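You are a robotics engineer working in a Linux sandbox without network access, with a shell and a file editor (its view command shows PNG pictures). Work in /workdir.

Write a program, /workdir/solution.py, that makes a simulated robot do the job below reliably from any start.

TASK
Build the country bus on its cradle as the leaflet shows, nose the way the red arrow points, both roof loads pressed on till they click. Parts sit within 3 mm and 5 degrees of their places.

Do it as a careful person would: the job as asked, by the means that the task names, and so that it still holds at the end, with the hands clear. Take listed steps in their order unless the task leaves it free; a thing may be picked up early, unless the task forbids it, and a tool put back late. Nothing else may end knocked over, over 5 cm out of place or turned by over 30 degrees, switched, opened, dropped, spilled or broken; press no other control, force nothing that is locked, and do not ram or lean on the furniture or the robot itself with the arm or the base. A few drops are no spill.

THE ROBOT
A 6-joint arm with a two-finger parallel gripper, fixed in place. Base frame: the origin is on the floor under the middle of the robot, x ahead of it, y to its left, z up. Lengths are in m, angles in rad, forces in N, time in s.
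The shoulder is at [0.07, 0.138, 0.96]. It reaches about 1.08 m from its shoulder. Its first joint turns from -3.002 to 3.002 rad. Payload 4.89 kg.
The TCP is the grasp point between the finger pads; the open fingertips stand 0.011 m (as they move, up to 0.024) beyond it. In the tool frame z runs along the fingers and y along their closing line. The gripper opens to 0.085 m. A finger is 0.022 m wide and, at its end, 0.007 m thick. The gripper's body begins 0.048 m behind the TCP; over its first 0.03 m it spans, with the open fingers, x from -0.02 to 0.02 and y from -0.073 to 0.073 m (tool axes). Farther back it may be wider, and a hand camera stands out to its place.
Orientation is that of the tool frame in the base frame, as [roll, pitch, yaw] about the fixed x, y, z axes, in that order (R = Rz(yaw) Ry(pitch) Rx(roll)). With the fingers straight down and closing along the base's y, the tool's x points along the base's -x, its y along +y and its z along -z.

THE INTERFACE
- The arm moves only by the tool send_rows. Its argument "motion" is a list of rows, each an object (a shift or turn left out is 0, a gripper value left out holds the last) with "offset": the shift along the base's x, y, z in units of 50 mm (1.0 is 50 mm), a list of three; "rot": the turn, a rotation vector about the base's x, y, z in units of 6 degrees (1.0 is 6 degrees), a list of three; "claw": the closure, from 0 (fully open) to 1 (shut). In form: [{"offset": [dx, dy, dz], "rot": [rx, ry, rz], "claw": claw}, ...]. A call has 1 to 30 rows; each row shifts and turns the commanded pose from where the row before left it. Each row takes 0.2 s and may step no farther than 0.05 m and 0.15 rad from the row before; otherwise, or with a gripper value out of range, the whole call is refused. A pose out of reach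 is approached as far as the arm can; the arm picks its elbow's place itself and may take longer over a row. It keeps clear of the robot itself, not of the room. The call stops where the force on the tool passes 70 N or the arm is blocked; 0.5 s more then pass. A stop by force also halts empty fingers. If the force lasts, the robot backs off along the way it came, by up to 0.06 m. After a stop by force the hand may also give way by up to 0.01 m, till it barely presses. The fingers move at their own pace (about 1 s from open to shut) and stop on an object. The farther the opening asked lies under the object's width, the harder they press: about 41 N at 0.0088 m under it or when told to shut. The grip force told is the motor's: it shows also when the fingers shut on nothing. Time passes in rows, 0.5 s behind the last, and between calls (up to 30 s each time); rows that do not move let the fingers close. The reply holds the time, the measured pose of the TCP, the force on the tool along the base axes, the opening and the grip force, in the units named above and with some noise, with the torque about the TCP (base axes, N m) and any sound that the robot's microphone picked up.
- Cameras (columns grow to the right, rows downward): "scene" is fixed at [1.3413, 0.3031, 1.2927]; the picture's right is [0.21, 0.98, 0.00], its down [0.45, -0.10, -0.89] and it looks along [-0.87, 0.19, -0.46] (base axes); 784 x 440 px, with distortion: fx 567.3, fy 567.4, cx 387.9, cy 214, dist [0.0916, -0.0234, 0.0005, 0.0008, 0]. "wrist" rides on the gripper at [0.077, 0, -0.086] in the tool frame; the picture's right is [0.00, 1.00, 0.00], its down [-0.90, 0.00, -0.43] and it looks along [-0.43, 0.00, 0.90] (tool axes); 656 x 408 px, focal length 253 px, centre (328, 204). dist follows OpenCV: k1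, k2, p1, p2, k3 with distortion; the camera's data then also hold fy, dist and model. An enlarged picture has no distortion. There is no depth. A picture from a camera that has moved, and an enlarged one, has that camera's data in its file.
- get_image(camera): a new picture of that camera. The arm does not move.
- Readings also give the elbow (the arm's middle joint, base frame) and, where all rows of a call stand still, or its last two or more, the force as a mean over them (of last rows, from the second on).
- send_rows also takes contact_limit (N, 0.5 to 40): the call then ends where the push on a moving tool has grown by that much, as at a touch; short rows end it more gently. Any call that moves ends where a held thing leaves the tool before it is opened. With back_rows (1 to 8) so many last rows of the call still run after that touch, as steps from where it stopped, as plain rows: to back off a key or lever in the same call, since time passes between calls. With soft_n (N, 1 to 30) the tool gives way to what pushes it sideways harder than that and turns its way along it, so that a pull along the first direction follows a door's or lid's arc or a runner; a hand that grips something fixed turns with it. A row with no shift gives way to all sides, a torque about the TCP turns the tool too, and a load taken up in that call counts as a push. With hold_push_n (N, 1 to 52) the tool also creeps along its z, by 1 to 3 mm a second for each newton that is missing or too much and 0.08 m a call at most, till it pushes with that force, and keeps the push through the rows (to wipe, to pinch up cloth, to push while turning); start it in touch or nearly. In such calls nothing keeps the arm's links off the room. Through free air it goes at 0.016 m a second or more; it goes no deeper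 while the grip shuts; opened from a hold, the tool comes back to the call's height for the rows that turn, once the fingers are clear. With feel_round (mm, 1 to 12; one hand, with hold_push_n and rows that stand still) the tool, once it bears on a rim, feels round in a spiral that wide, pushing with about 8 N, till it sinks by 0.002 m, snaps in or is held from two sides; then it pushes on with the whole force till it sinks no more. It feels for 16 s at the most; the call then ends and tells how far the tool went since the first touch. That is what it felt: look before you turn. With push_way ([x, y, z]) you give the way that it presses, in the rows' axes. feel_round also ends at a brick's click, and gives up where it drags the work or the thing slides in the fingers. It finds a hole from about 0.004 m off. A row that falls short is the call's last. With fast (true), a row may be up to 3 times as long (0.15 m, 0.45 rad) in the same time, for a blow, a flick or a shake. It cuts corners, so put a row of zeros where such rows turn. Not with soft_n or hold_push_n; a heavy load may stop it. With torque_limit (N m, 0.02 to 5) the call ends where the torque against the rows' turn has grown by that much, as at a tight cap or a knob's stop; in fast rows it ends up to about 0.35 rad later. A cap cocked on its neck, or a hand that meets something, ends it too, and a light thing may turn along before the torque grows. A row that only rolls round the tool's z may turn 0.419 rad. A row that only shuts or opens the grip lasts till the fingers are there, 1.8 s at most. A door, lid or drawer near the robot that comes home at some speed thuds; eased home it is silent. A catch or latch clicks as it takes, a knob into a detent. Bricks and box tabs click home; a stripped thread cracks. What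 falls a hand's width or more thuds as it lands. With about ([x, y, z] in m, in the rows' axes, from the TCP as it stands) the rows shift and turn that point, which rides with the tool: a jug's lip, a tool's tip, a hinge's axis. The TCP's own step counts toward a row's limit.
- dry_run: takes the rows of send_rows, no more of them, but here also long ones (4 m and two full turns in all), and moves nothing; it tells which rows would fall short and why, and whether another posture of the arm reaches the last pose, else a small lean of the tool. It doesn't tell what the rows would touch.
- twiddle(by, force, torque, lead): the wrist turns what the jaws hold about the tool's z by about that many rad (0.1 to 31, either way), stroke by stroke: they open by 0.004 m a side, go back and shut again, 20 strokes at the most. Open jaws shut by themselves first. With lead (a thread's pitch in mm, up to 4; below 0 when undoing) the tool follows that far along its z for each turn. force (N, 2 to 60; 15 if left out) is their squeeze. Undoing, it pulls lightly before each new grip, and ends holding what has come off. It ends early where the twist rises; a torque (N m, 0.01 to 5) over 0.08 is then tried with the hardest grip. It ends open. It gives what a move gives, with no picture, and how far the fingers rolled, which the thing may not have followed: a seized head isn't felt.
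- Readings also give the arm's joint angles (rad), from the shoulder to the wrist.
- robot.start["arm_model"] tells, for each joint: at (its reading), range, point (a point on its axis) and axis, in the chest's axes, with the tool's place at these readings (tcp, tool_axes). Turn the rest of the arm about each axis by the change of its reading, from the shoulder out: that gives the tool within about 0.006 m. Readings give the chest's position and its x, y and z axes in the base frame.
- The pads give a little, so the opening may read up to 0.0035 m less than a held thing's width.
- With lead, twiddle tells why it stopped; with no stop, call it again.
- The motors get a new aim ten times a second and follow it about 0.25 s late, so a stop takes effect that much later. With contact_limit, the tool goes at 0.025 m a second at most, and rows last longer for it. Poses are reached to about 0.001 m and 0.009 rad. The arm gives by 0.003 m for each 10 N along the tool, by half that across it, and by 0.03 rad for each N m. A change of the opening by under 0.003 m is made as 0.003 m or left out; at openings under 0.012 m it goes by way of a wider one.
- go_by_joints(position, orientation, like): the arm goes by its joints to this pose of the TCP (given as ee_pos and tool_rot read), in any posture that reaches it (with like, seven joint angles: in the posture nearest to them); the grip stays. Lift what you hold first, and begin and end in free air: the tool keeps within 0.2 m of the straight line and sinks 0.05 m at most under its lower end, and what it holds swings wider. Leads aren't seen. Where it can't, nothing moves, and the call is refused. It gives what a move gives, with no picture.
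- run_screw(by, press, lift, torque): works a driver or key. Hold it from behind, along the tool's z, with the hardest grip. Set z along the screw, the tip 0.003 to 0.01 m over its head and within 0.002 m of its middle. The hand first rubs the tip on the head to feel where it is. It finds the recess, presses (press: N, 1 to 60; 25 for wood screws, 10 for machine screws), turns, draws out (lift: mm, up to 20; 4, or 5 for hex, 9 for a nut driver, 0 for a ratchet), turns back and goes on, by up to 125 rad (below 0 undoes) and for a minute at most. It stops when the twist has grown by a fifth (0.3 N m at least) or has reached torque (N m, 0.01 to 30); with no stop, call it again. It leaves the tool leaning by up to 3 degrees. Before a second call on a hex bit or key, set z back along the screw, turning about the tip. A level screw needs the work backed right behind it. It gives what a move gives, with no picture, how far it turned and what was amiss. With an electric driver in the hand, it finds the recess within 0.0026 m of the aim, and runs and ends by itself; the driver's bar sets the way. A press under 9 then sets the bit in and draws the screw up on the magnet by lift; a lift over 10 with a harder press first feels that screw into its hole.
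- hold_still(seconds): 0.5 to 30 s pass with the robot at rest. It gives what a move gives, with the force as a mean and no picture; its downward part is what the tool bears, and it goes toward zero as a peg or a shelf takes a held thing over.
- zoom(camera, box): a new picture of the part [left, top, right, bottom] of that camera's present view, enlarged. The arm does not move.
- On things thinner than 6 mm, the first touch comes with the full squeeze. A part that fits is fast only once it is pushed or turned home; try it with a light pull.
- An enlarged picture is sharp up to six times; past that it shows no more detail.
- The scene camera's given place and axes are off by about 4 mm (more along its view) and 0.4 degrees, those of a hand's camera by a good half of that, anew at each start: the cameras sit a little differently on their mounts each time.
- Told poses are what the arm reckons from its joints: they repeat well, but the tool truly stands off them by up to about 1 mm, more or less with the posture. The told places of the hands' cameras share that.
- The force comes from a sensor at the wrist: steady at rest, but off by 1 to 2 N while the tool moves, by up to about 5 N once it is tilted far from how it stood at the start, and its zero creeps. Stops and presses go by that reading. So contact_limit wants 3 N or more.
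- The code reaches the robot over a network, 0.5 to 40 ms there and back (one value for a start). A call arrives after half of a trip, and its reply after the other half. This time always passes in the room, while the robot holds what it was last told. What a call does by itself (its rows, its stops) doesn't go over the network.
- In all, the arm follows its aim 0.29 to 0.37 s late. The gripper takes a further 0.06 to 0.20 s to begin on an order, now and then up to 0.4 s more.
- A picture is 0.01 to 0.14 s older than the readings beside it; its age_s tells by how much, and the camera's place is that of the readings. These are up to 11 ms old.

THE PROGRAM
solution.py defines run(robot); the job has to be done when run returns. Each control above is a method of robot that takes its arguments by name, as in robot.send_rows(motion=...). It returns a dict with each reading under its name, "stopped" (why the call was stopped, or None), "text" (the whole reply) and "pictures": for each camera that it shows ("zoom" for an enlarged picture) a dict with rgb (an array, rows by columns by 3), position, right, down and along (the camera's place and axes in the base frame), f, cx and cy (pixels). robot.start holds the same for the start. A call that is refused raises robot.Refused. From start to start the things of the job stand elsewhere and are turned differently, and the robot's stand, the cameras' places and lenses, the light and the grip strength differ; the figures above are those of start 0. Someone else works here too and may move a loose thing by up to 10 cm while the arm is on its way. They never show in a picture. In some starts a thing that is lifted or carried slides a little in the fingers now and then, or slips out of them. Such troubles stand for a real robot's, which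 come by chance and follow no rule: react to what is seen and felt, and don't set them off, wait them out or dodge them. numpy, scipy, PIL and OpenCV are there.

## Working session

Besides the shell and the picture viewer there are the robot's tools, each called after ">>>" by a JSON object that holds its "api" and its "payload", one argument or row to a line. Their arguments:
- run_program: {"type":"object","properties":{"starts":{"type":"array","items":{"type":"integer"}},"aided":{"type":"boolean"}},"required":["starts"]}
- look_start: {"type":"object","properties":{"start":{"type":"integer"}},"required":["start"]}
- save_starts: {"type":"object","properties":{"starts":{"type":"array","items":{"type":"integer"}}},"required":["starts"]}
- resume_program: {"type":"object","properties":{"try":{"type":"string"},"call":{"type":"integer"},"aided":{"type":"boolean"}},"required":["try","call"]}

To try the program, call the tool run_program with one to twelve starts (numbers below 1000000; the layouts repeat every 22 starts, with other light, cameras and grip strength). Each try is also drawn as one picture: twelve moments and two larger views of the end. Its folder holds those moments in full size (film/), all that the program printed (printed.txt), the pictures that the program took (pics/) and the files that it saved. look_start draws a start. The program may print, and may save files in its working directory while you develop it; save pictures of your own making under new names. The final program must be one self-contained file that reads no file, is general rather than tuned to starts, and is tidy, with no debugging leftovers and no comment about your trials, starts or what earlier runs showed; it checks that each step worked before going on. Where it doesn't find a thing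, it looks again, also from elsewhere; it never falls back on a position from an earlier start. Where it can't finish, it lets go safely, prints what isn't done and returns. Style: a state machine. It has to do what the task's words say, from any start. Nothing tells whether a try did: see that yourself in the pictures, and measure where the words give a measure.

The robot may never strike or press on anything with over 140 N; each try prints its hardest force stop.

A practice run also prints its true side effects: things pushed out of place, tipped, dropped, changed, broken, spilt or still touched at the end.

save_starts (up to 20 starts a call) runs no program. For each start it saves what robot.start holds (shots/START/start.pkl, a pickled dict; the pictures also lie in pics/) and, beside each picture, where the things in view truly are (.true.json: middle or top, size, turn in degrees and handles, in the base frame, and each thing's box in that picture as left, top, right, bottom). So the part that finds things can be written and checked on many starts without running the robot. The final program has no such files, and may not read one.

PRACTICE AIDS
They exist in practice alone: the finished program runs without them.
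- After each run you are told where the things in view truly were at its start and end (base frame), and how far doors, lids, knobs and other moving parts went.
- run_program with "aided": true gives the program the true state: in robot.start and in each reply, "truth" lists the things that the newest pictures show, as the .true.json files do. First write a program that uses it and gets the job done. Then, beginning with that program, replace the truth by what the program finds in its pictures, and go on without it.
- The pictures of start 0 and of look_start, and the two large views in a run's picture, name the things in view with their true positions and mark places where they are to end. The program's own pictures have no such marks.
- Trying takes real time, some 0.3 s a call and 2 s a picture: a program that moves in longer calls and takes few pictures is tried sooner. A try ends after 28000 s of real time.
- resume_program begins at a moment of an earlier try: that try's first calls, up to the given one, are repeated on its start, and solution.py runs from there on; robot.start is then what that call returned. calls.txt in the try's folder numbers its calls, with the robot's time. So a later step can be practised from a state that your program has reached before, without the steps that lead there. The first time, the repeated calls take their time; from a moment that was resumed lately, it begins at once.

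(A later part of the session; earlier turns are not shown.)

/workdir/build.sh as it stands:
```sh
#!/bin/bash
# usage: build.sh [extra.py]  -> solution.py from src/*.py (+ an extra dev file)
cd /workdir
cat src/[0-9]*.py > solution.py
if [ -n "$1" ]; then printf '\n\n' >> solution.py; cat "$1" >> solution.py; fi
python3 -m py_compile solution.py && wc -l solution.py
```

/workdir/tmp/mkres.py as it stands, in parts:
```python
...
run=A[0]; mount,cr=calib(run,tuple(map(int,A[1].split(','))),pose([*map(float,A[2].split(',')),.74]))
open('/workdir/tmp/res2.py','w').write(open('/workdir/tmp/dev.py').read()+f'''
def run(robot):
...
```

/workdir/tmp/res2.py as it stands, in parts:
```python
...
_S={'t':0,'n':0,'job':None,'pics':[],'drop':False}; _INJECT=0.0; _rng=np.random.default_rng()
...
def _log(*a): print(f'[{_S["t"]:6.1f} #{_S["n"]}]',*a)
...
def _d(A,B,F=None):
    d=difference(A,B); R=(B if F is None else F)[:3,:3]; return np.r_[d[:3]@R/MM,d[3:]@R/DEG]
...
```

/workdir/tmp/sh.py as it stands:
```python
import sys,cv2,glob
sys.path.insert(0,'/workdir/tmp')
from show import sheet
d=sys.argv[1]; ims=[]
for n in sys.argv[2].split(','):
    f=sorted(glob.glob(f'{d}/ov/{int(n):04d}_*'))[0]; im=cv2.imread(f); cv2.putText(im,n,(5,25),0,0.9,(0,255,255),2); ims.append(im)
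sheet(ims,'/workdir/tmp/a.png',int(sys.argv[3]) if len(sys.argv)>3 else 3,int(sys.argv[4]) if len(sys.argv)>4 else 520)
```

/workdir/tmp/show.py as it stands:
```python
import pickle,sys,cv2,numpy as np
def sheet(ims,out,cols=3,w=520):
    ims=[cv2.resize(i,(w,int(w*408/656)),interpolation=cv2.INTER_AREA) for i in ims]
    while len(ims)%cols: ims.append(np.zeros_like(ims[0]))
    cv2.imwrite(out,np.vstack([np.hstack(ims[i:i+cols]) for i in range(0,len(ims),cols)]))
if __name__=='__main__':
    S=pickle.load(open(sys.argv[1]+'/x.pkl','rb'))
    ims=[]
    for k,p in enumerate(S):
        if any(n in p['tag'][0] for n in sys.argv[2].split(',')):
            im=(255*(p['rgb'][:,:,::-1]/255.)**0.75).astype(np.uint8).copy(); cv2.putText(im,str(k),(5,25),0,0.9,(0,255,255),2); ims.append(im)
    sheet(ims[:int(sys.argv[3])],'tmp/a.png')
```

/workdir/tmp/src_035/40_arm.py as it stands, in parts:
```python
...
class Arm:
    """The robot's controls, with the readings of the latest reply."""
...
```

```bash
cd /workdir && cut -c1-150 runs/037_start211/log.txt; OMP_NUM_THREADS=1 python3 tmp/mkres.py runs/035_start203 104,107,111,114 .38,.575 runs/029_start159 0409_plan.pkl 15 check_peg && ./build.sh tmp/res2.py
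```

```text
cradle [0.33 0.67 0.74] [0.33 0.67 0.74]
[ 716.5 #4]   on peg [-2.1   0.25 -1.61 -0.   -5.38  0.78] q 0.94 cpu 0.6
[ 716.5 #4]   proud 2.1 [-2.1   0.25 -1.61 -0.   -5.38  0.78] nudge
[ 716.5 #4] verify spare wheel -> nudge cpu 0.6 [-2.1   0.25 -1.61 -0.   -5.38  0.78] q 0.94
[ 731.3 #10] nudge spare wheel -> verify cpu 0.1 (True, array([ 0.79, -0.29,  0.09]))
[ 734.0 #14]   on peg [ 1.08  0.26 -0.35 -0.    0.39  0.39] q 0.95 cpu 0.5
[ 734.0 #14]   proud -1.08 [ 1.08  0.26 -0.35 -0.    0.39  0.39] <lambda>
[ 734.0 #14] verify spare wheel -> <lambda> cpu 0.6 [ 1.08  0.26 -0.35 -0.    0.39  0.39] q 0.95
2795 solution.py
```

>>> {"api": "resume_program", "payload": {
  "try": "035_start203",
  "call": 454
}}

```text
start 203: the program ran to its end; ended at 743 s after 38 calls; force stops 0; side effects: none; picture: runs/038_start203/film.png
truly, at the start (base frame, m): bus chassis middle [0.393, 0.475, 0.759], turned 3.0 degrees; wheel set middle [0.24, 0.376, 0.76], turned -177.0 degrees; wheel set middle [0.375, 0.35, 0.76], turned 141.0 degrees; bus bumper middle [0.002, 0.502, 0.747], turned 118.0 degrees; bus bonnet middle [0.158, 0.452, 0.754], turned 84.0 degrees; bus body middle [0.675, 0.41, 0.755], turned 119.0 degrees; bus bench middle [0.591, 0.693, 0.761], turned 179.0 degrees; bus bench middle [0.473, 0.392, 0.761], turned 7.0 degrees; bus bench middle [0.676, 0.702, 0.761], turned -24.0 degrees; windscreen panel middle [0.573, 0.565, 0.78], turned 0.0 degrees; tail board middle [0.395, 0.697, 0.774], turned -32.0 degrees; spare wheel middle [0.491, 0.723, 0.756], turned 177.0 degrees; bus roof middle [0.123, 0.604, 0.753], turned -103.0 degrees; toy milk churn middle [0.502, 0.328, 0.753], turned 53.0 degrees; toy coffee sack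 middle [0.76, 0.613, 0.757], turned -135.0 degrees; balcony shutter middle [-0.037, 0.68, 0.777], turned 0.0 degrees
truly, at the end (base frame, m): bus chassis middle [0.38, 0.575, 0.785], turned 0.0 degrees; wheel set middle [0.311, 0.574, 0.776], turned -180.0 degrees; wheel set middle [0.464, 0.575, 0.776], turned 0.0 degrees; bus bumper middle [0.491, 0.574, 0.784], turned 0.0 degrees; bus bonnet middle [0.466, 0.575, 0.811], turned 0.0 degrees; bus body middle [0.348, 0.575, 0.812], turned 0.0 degrees; bus bench middle [0.348, 0.575, 0.827], turned 0.0 degrees; bus bench middle [0.306, 0.575, 0.827], turned 0.0 degrees; bus bench middle [0.39, 0.575, 0.827], turned 0.0 degrees; windscreen panel middle [0.427, 0.575, 0.84], turned 0.0 degrees; tail board middle [0.261, 0.575, 0.84], turned 0.0 degrees; spare wheel middle [0.258, 0.575, 0.833], turned 0.0 degrees; bus roof middle [0.349, 0.575, 0.881], turned 0.0 degrees; toy milk churn middle [0.379, 0.575, 0.898], turned 87.0 degrees; toy coffee sack middle [0.309, 0.575, 0.897], turned 67.0 degrees; leaflet middle [0.43, 0.869, 0.873], turned 5.0 degrees
The bus is built.
```

```bash
cd /workdir && cut -c1-150 runs/038_start203/log.txt; python3 tmp/sh.py runs/038_start203 $(ls runs/038_start203/ov | grep peg | cut -c1-4 | sed 's/^0*//' | paste -sd,) 2 640
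```

```text
cradle [0.38 0.57 0.74] [0.38 0.57 0.74]
[ 677.8 #4]   on peg [-3.77  0.13 -0.42  0.    0.11  0.14] q 0.84 cpu 0.7
[ 677.8 #4] check_peg spare wheel -> nudge cpu 0.7 
[ 694.9 #10] nudge spare wheel -> verify cpu 0.1 (True, array([ 1.53,  1.18, -1.61]))
[ 699.5 #14]   on peg [-0.4   1.01 -0.66 -0.    0.24 -0.45] q 0.73 cpu 0.6
[ 699.5 #14]   proud 0.4 [-0.4   1.01 -0.66 -0.    0.24 -0.45] accept
[ 699.5 #14] verify spare wheel -> accept cpu 0.6 [-0.4   1.01 -0.66 -0.    0.24 -0.45] q 0.73
The spare wheel is in place.
[ 699.5 #14] find spare wheel -> snug cpu 0.0 
[ 711.0 #18]    stop: row 14: touch 4.0 F [2.  0.8 2.1] w 0.0 
[ 715.3 #20] snug spare wheel -> check_peg cpu 0.2 (False, array([-5.02, -0.23, -0.98]))
[ 719.9 #24]   on peg [-0.27  1.16 -0.51 -0.   -0.32  0.05] q 0.72 cpu 0.7
[ 719.9 #24] check_peg spare wheel -> review cpu 0.7 
[ 739.4 #37]   review wheel set [-1.42 -0.5  -0.56 -0.28  0.    0.24] q 0.49
[ 739.4 #37]   review wheel set [-1.33 -0.   -0.29 -0.28  0.    0.61] q 0.51
[ 739.4 #37]   review bumper [-0.02 -0.03  0.87  1.17  1.11 -0.34] q 0.49
[ 739.4 #37]   review bonnet [-1.52  0.41 -0.22  0.08 -0.31 -0.1 ] q 0.75
[ 739.4 #37]   review body [-0.77  0.28  0.43  0.36  0.04  0.12] q 0.44
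[ 739.4 #37]   review bench [-1.49 -0.76 -0.34 -0.72  0.29  1.08] q 0.44
[ 739.4 #37]   review bench [-1.48 -0.7  -0.69 -1.37 -0.14  1.36] q 0.35
[ 739.4 #37]   review bench [-1.01 -1.07 -0.68 -1.42  0.3   0.17] q 0.42
[ 739.4 #37]   review tail board [-0.2   0.47  0.55 -0.05 -0.49  0.34] q 0.48
[ 739.4 #37]   review windscreen [-1.12  0.44 -0.53  0.08  0.03  0.07] q 0.60
[ 739.4 #37]   review roof [-0.67  0.21 -0.32 -0.17  0.07  0.2 ] q 0.79
[ 739.4 #37]   review sack [-0.51  0.08  0.53 -0.17  0.09 -0.  ] q 0.67
[ 739.4 #37]   review churn [-0.5   0.36 -0.09 -0.01  0.05  0.  ] q 0.71
[ 739.4 #37]   review spare wheel [-0.4   0.53 -1.07  0.   -0.45  0.03] q 0.80
[ 739.4 #37] review spare wheel -> finish cpu 2.1 
The bus is built.
[ 742.6 #38] finish spare wheel -> None cpu 0.0 
```

View /workdir/tmp/a.png

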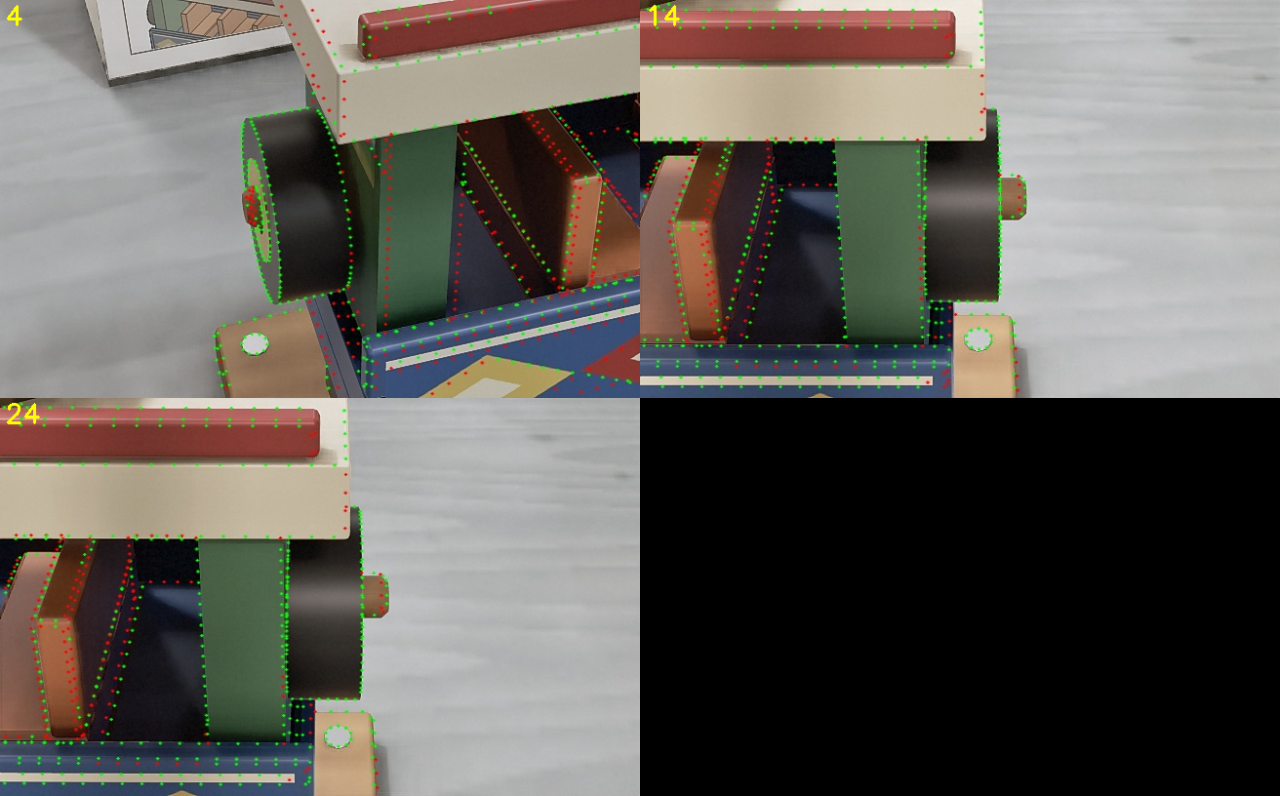

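View /workdir/runs/038_start203/film.png

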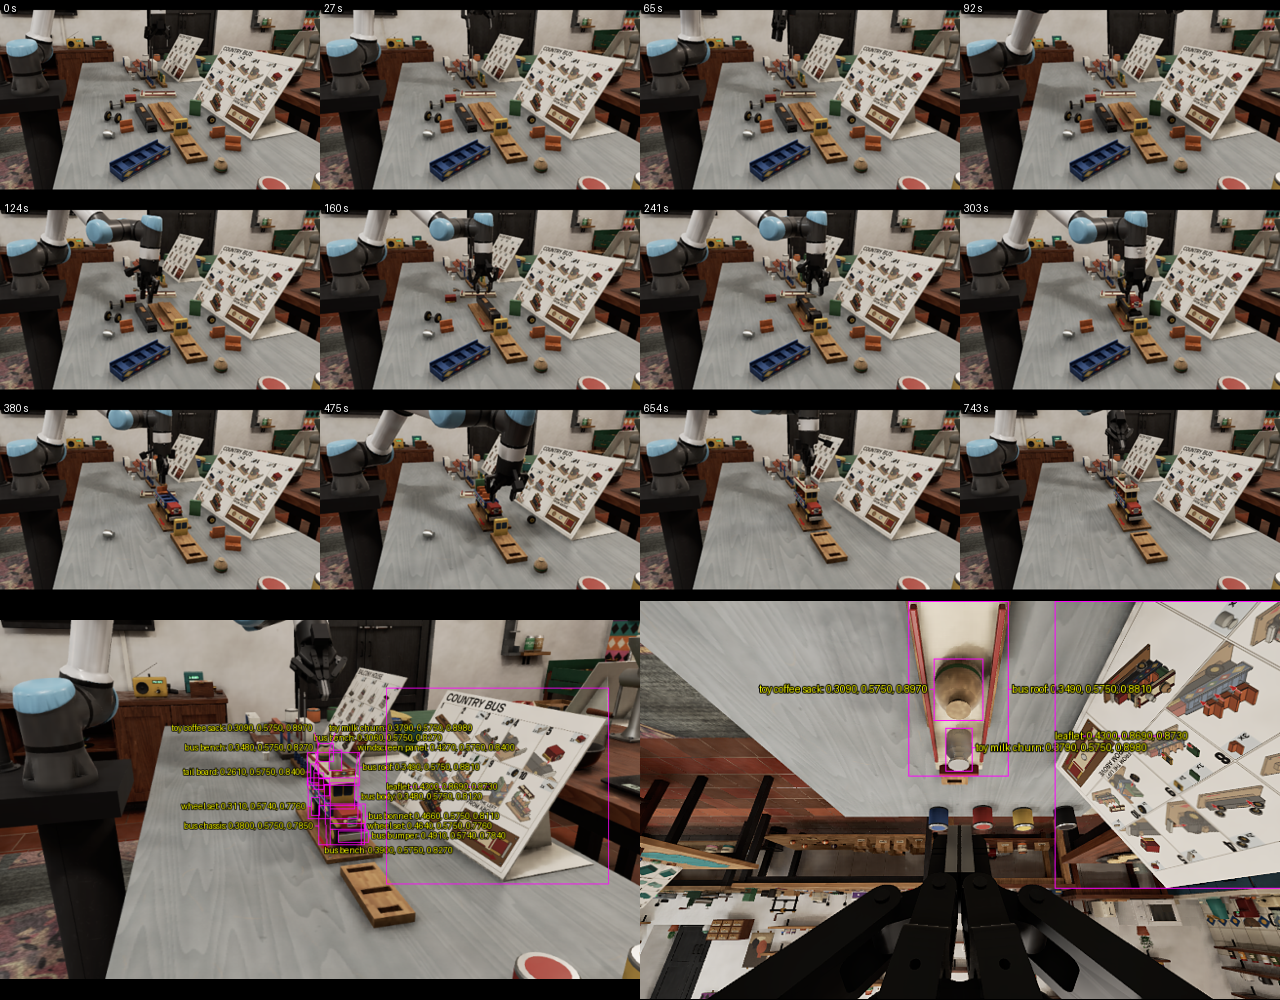

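```bash
cd /workdir && tail -40 runs/038_start203/calls.txt | head -22 | tr '\n' ';'; grep -h "nudge spare\|snug" runs/03[34]*/log.txt | grep -v "find" | cut -c1-120 | head -40
```

```text
453 667.5 s send_rows;454 674.3 s send_rows;455 677.8 s send_rows;456 677.9 s get_image;457 678.0 s get_image;458 678.0 s zoom;459 683.1 s send_rows;460 684.1 s send_rows;461 686.4 s send_rows;462 690.2 s send_rows;463 693.3 s send_rows;464 694.9 s send_rows;465 699.5 s send_rows;466 699.5 s get_image;467 699.5 s get_image;468 699.6 s zoom;469 704.9 s send_rows;470 705.9 s send_rows;471 707.6 s send_rows;472 711.0 s send_rows;473 713.8 s send_rows;474 715.3 s send_rows;[ 775.0 #531] snug churn -> review cpu 0.2 (False, array([-6.77, -0.21, -0.64]))
[ 666.2 #448] snug churn -> review cpu 0.2 (False, array([-5.38,  0.16, -1.36]))
[ 749.7 #479] snug churn -> review cpu 0.1 (False, array([-5.92, -0.06, -0.77]))
[ 778.8 #524] snug churn -> review cpu 0.1 (False, array([-5.22,  5.36, -0.17]))
[ 792.9 #562] snug churn -> review cpu 0.1 (False, array([-0.36,  5.82, -0.98]))
[ 860.2 #598] snug bench -> review cpu 0.2 (False, array([0.6 , 5.43, 0.2 ]))
[ 731.4 #548] snug churn -> review cpu 0.1 (False, array([-4.96,  0.16, -1.36]))
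[ 707.9 #473] snug churn -> review cpu 0.1 (False, array([-5.69, -0.13, -1.16]))
[ 745.3 #528] snug churn -> review cpu 0.1 (False, array([-6.06,  0.08, -1.21]))
[ 686.3 #459] snug churn -> review cpu 0.1 (False, array([-4.11,  6.27,  0.07]))
[ 695.1 #478] snug churn -> review cpu 0.2 (False, array([-5.94,  0.06, -1.26]))
[ 727.5 #475] snug churn -> review cpu 0.1 (False, array([-6.89,  0.16, -0.81]))
[ 678.2 #436] snug churn -> review cpu 0.1 (False, array([-4.82,  4.65, -1.03]))
[ 642.8 #460] snug churn -> review cpu 0.1 (False, array([-5.19, -0.2 , -0.97]))
[ 724.4 #506] snug churn -> review cpu 0.1 (False, array([-4.93, -0.41, -1.4 ]))
[ 694.4 #458] snug churn -> review cpu 0.1 (False, array([-5.08,  0.18, -1.07]))
[ 688.0 #450] snug churn -> review cpu 0.1 (False, array([-8.16, -0.16,  0.26]))
[ 632.0 #425] snug churn -> review cpu 0.2 (False, array([-5.2 , -0.4 , -0.92]))
[ 695.8 #499] snug churn -> review cpu 0.2 (False, array([-6.22,  0.14, -1.01]))
[ 682.3 #457] snug churn -> review cpu 0.2 (False, array([-6.91,  0.06,  0.13]))
```

```bash
cd /workdir && python3 - <<'EOF'
s=open('/workdir/tmp/res2.py').read()
s=s.replace("    j.locate=j.check_peg","""    j.locate=j.check_peg; j.accept=lambda:None
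    of=Arm.follow
    def follow(self,path,*a,**k):
        r=of(self,path,*a,**k); _log('follow',len(path),a,k,'err',_d(self.T,path[-1],np.eye(4)),'z',self.T[:3,2],'x',self.T[:3,0],'at',self.T[:3,3]*1e3,'F',_S.get('F'),_S.get('J')); return r
    Arm.follow=follow
    orr=Arm.read
    def read(self,rep): orr(self,rep); _S['F']=rep['ft_force']; _S['J']=rep.get('joint angles')
    Arm.read=read""")
open('/workdir/tmp/res3.py','w').write(s)
EOF
./build.sh tmp/res3.py
```

```text
2802 solution.py
```

>>> {"api": "resume_program", "payload": {
  "try": "035_start203",
  "call": 454
}}

```text
start 203: the program ran to its end; ended at 699 s after 14 calls; force stops 0; side effects: none; picture: runs/039_start203/film.png
truly, at the start (base frame, m): bus chassis middle [0.393, 0.475, 0.759], turned 3.0 degrees; wheel set middle [0.24, 0.376, 0.76], turned -177.0 degrees; wheel set middle [0.375, 0.35, 0.76], turned 141.0 degrees; bus bumper middle [0.002, 0.502, 0.747], turned 118.0 degrees; bus bonnet middle [0.158, 0.452, 0.754], turned 84.0 degrees; bus body middle [0.675, 0.41, 0.755], turned 119.0 degrees; bus bench middle [0.591, 0.693, 0.761], turned 179.0 degrees; bus bench middle [0.473, 0.392, 0.761], turned 7.0 degrees; bus bench middle [0.676, 0.702, 0.761], turned -24.0 degrees; windscreen panel middle [0.573, 0.565, 0.78], turned 0.0 degrees; tail board middle [0.395, 0.697, 0.774], turned -32.0 degrees; spare wheel middle [0.491, 0.723, 0.756], turned 177.0 degrees; bus roof middle [0.123, 0.604, 0.753], turned -103.0 degrees; toy milk churn middle [0.502, 0.328, 0.753], turned 53.0 degrees; toy coffee sack middle [0.76, 0.613, 0.757], turned -135.0 degrees; balcony shutter middle [-0.037, 0.68, 0.777], turned 0.0 degrees
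truly, at the end (base frame, m): bus chassis middle [0.38, 0.575, 0.785], turned 0.0 degrees; wheel set middle [0.311, 0.574, 0.776], turned -180.0 degrees; wheel set middle [0.464, 0.575, 0.776], turned 0.0 degrees; bus bumper middle [0.491, 0.574, 0.784], turned 0.0 degrees; bus bonnet middle [0.466, 0.575, 0.811], turned 0.0 degrees; bus body middle [0.349, 0.575, 0.812], turned 0.0 degrees; bus bench middle [0.349, 0.575, 0.827], turned 0.0 degrees; bus bench middle [0.307, 0.575, 0.827], turned 0.0 degrees; bus bench middle [0.391, 0.575, 0.827], turned 0.0 degrees; windscreen panel middle [0.428, 0.575, 0.84], turned 0.0 degrees; tail board middle [0.262, 0.576, 0.84], turned 0.0 degrees; spare wheel middle [0.259, 0.576, 0.833], turned 0.0 degrees; bus roof middle [0.349, 0.575, 0.881], turned 0.0 degrees; toy milk churn middle [0.379, 0.575, 0.898], turned 86.0 degrees; toy coffee sack middle [0.309, 0.575, 0.897], turned 67.0 degrees; leaflet middle [0.43, 0.869, 0.873], turned 5.0 degrees
```

```bash
cd /workdir && cut -c1-330 runs/039_start203/log.txt
```

```text
cradle [0.38 0.57 0.74] [0.38 0.57 0.74]
[ 677.8 #1] follow 12 () {} err [ 0.12 -0.01 -0.59  0.07  0.28 -0.24] z [ 0.17  0.62 -0.77] x [-0.2  -0.74 -0.64] at [251.  544.4 939.7] F [-1.1, 0.0, 1.7] [0.881, 0.197, 0.0, 2.293, 3.142, 1.3, -0.33]
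[ 677.8 #4]   on peg [-3.84 -0.   -0.35  0.    0.05  0.11] q 0.82 cpu 0.7
[ 677.8 #4] check_peg spare wheel -> nudge cpu 0.8 
[ 683.1 #5] follow 15 () {'opening': 0.018000000000000002} err [ 0.01  0.62 -0.43 -0.19  0.42  0.21] z [ 0.42 -0.   -0.91] x [-0.91 -0.   -0.42] at [213.9 575.3 875.8] F [-0.3, 0.8, 1.0] [1.244, 0.424, 0.0, 1.892, 2.461, 1.977, 1.211]
[ 686.2 #7] follow 1 (0.005,) {'contact_limit': 5.0} err [ 0.21  0.02  0.77  0.19 -0.21  0.27] z [ 0.43  0.   -0.9 ] x [-0.9  -0.   -0.43] at [214.1 574.7 852. ] F [0.3, 0.5, 1.0] [1.248, 0.466, 0.0, 1.915, 2.532, 1.984, 1.213]
[ 690.1 #8] follow 1 (0.0015,) {'contact_limit': 4.0} err [-0.83 -0.35 -0.65  0.19 -0.21 -0.26] z [ 0.43  0.   -0.9 ] x [-0.9   0.01 -0.43] at [233.4 574.3 850.6] F [-1.0, 1.2, 0.8] [1.215, 0.475, 0.0, 1.908, 2.546, 1.981, 1.189]
[ 693.1 #9] follow 1 () {'pace': 0.002} err [-0.29 -0.38 -0.43 -0.08  0.31 -0.27] z [ 0.42 -0.   -0.91] x [-0.91  0.01 -0.42] at [213.6 574.3 850.8] F [0.1, 0.4, 0.0] [1.246, 0.468, 0.0, 1.909, 2.52, 1.979, 1.222]
[ 694.8 #10] follow 1 () {'pace': 0.012} err [-0.09 -0.08  0.77 -0.08  0.31  0.26] z [ 0.42 -0.   -0.91] x [-0.91 -0.   -0.42] at [213.8 574.6 877. ] F [-0.2, 0.2, 0.2] [1.244, 0.422, 0.0, 1.894, 2.461, 1.979, 1.213]
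[ 694.8 #10] nudge spare wheel -> verify cpu 0.1 (True, array([0.83, 0.35, 0.65]))
[ 699.3 #11] follow 17 () {} err [-0.28  0.39 -0.69 -0.16 -0.25  0.1 ] z [ 0.   -0.64 -0.76] x [ 0.    0.76 -0.64] at [258.7 606.3 939.6] F [1.3, 1.6, 0.3] [1.147, 0.819, 0.0, 0.92, 1.084, 1.843, 2.81]
[ 699.3 #14]   on peg [ 0.45  1.32 -0.73 -0.   -0.18 -0.07] q 0.88 cpu 0.6
[ 699.3 #14]   proud -0.45 [ 0.45  1.32 -0.73 -0.   -0.18 -0.07] <lambda>
[ 699.3 #14] verify spare wheel -> <lambda> cpu 0.7 [ 0.45  1.32 -0.73 -0.   -0.18 -0.07] q 0.88
```

```bash
cd /workdir && diff -r tmp/src_035 src; ./build.sh tmp/dev.py; df -h . | tail -1
```

```text
diff -r tmp/src_035/70_eyes.py src/70_eyes.py
38a39,47
> def best_fit(picture, kind, starts, others):
>     """The body that shows best, of those fitted closely round the given poses."""
>     rivals = [Body(kind, T) for T in starts]
>     for rival in rivals:
>         fit([picture], {rival: leeway(MM, 2 * DEG)}, others=others, reach=MM)
>         rival.quality = quality([picture], rival, others, True)
>     return best_of(rivals)
> 
> 
263a273,284
> 
>     def measure_on_peg(self, body, board, out):
>         """Looks from the side at a body that hangs on a board. The board may lean, and the body slide, the way out."""
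>         world = self.world
>         with contextlib.suppress(NoWay):
>             self.look_at(body.middle(), 0.19, slants(world.cradle.T, 1.0, (Y, -Y)), 0.03)
>         picture = self.look_from_here(body)[1]
>         leans = [nudged(board.T, np.r_[0, 0, 0, np.cross(Z, out) * angle * DEG]) for angle in (0, 2, 4, 6)]
>         leaning = best_fit(picture, board.kind, leans, world.others(board))
>         slides = [shifted(leaning.T @ inverse(board.T) @ body.T, out * length * MM) for length in (-1, 0.5, 2, 3.5, 5, 7)]
>         hung = best_fit(picture, body.kind, slides, [leaning if other is board else other for other in world.others(body)])
>         body.T, body.quality = hung.T, hung.quality
diff -r tmp/src_035/80_job.py src/80_job.py
45c45
< MOST_TRIES, MOST_TROUBLES = 20, 80
---
> MOST_TRIES, MOST_NUDGES, MOST_TROUBLES = 20, 6, 80
77c77
<         ... accept > find, for each part, and then snug > review > finish
---
>         ... accept > find, for each part, and then snug > check_peg > review > finish
115a116
>         """Whether the step's part is in its seat at that pose, or so nearly that the push to come will do the rest."""
117c118,120
<         return distance < 5 * MM and angle < 12 * DEG if step.creeps else distance < 2.4 * MM and angle < 4 * DEG
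---
>         if step.creeps or step.hangs and step.nudges < MOST_NUDGES:
>             return distance < 5 * MM and angle < 12 * DEG
>         return distance < 2.4 * MM and angle < 4 * DEG
122a126,136
>     def sits(self):
>         """Looks whether the body is in its seat."""
>         if self.step.hangs:
>             self.eyes.measure_on_peg(self.body, self.support(self.step), unit(self.standoff(self.step)))
>         else:
>             self.eyes.measure(self.body)
>         return self.body.quality > DOUBTFUL and self.seated(self.step, self.body.T)
> 
>     def wants_nudge(self):
>         return self.step.hangs and self.step.nudges < MOST_NUDGES and self.proud() > 1.4 * MM
> 
125,126c139
<         step = self.step
<         if step.clicks and not step.clicked:
---
>         if self.step.clicks and not self.step.clicked:
128c141
<         return self.nudge if step.hangs and step.nudges < 3 and self.proud() > MM else self.accept
---
>         return self.nudge if self.wants_nudge() else self.accept
156c169,170
<         arm.go([back, hover(self.world.obstacles(), back, Z, opening)], pace=0.012)
---
>         arm.go([back], pace=2 * MM)
>         arm.go([hover(self.world.obstacles(), back, Z, opening)], pace=0.012)
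211c225
<             return self.review
---
>             return self.check_peg
370,374c384,387
<         self.eyes.measure(self.body)
<         if self.body.quality < DOUBTFUL or not self.seated(self.step, self.body.T):
<             self.shaken = True
<             return self.find
<         return self.last_touch()
---
>         if self.sits():
>             return self.last_touch()
>         self.shaken = True
>         return self.find
394c407
<         """Slides a part home on its peg, with a fingertip on each side of the peg."""
---
>         """Slides a part home on its peg, with a fingertip on each side of the peg; that also rights a leaning board."""
398c411
<         return self.find
---
>         return self.verify
464a478,488
>         return self.check_peg
> 
>     def check_peg(self):
>         """Looks again at what hangs on a peg: it may have slid out, or have tipped the board that bears it."""
>         for step in self.steps:
>             if step.hangs and step.body in self.world.built:
>                 self.step, self.body = step, step.body
>                 if self.sits() and self.wants_nudge():
>                     self.world.built.remove(self.body)
>                     return self.nudge
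>                 self.body.T = self.seat(step)
2778 solution.py
/dev/vda        252G   11G   72G  13% /
```

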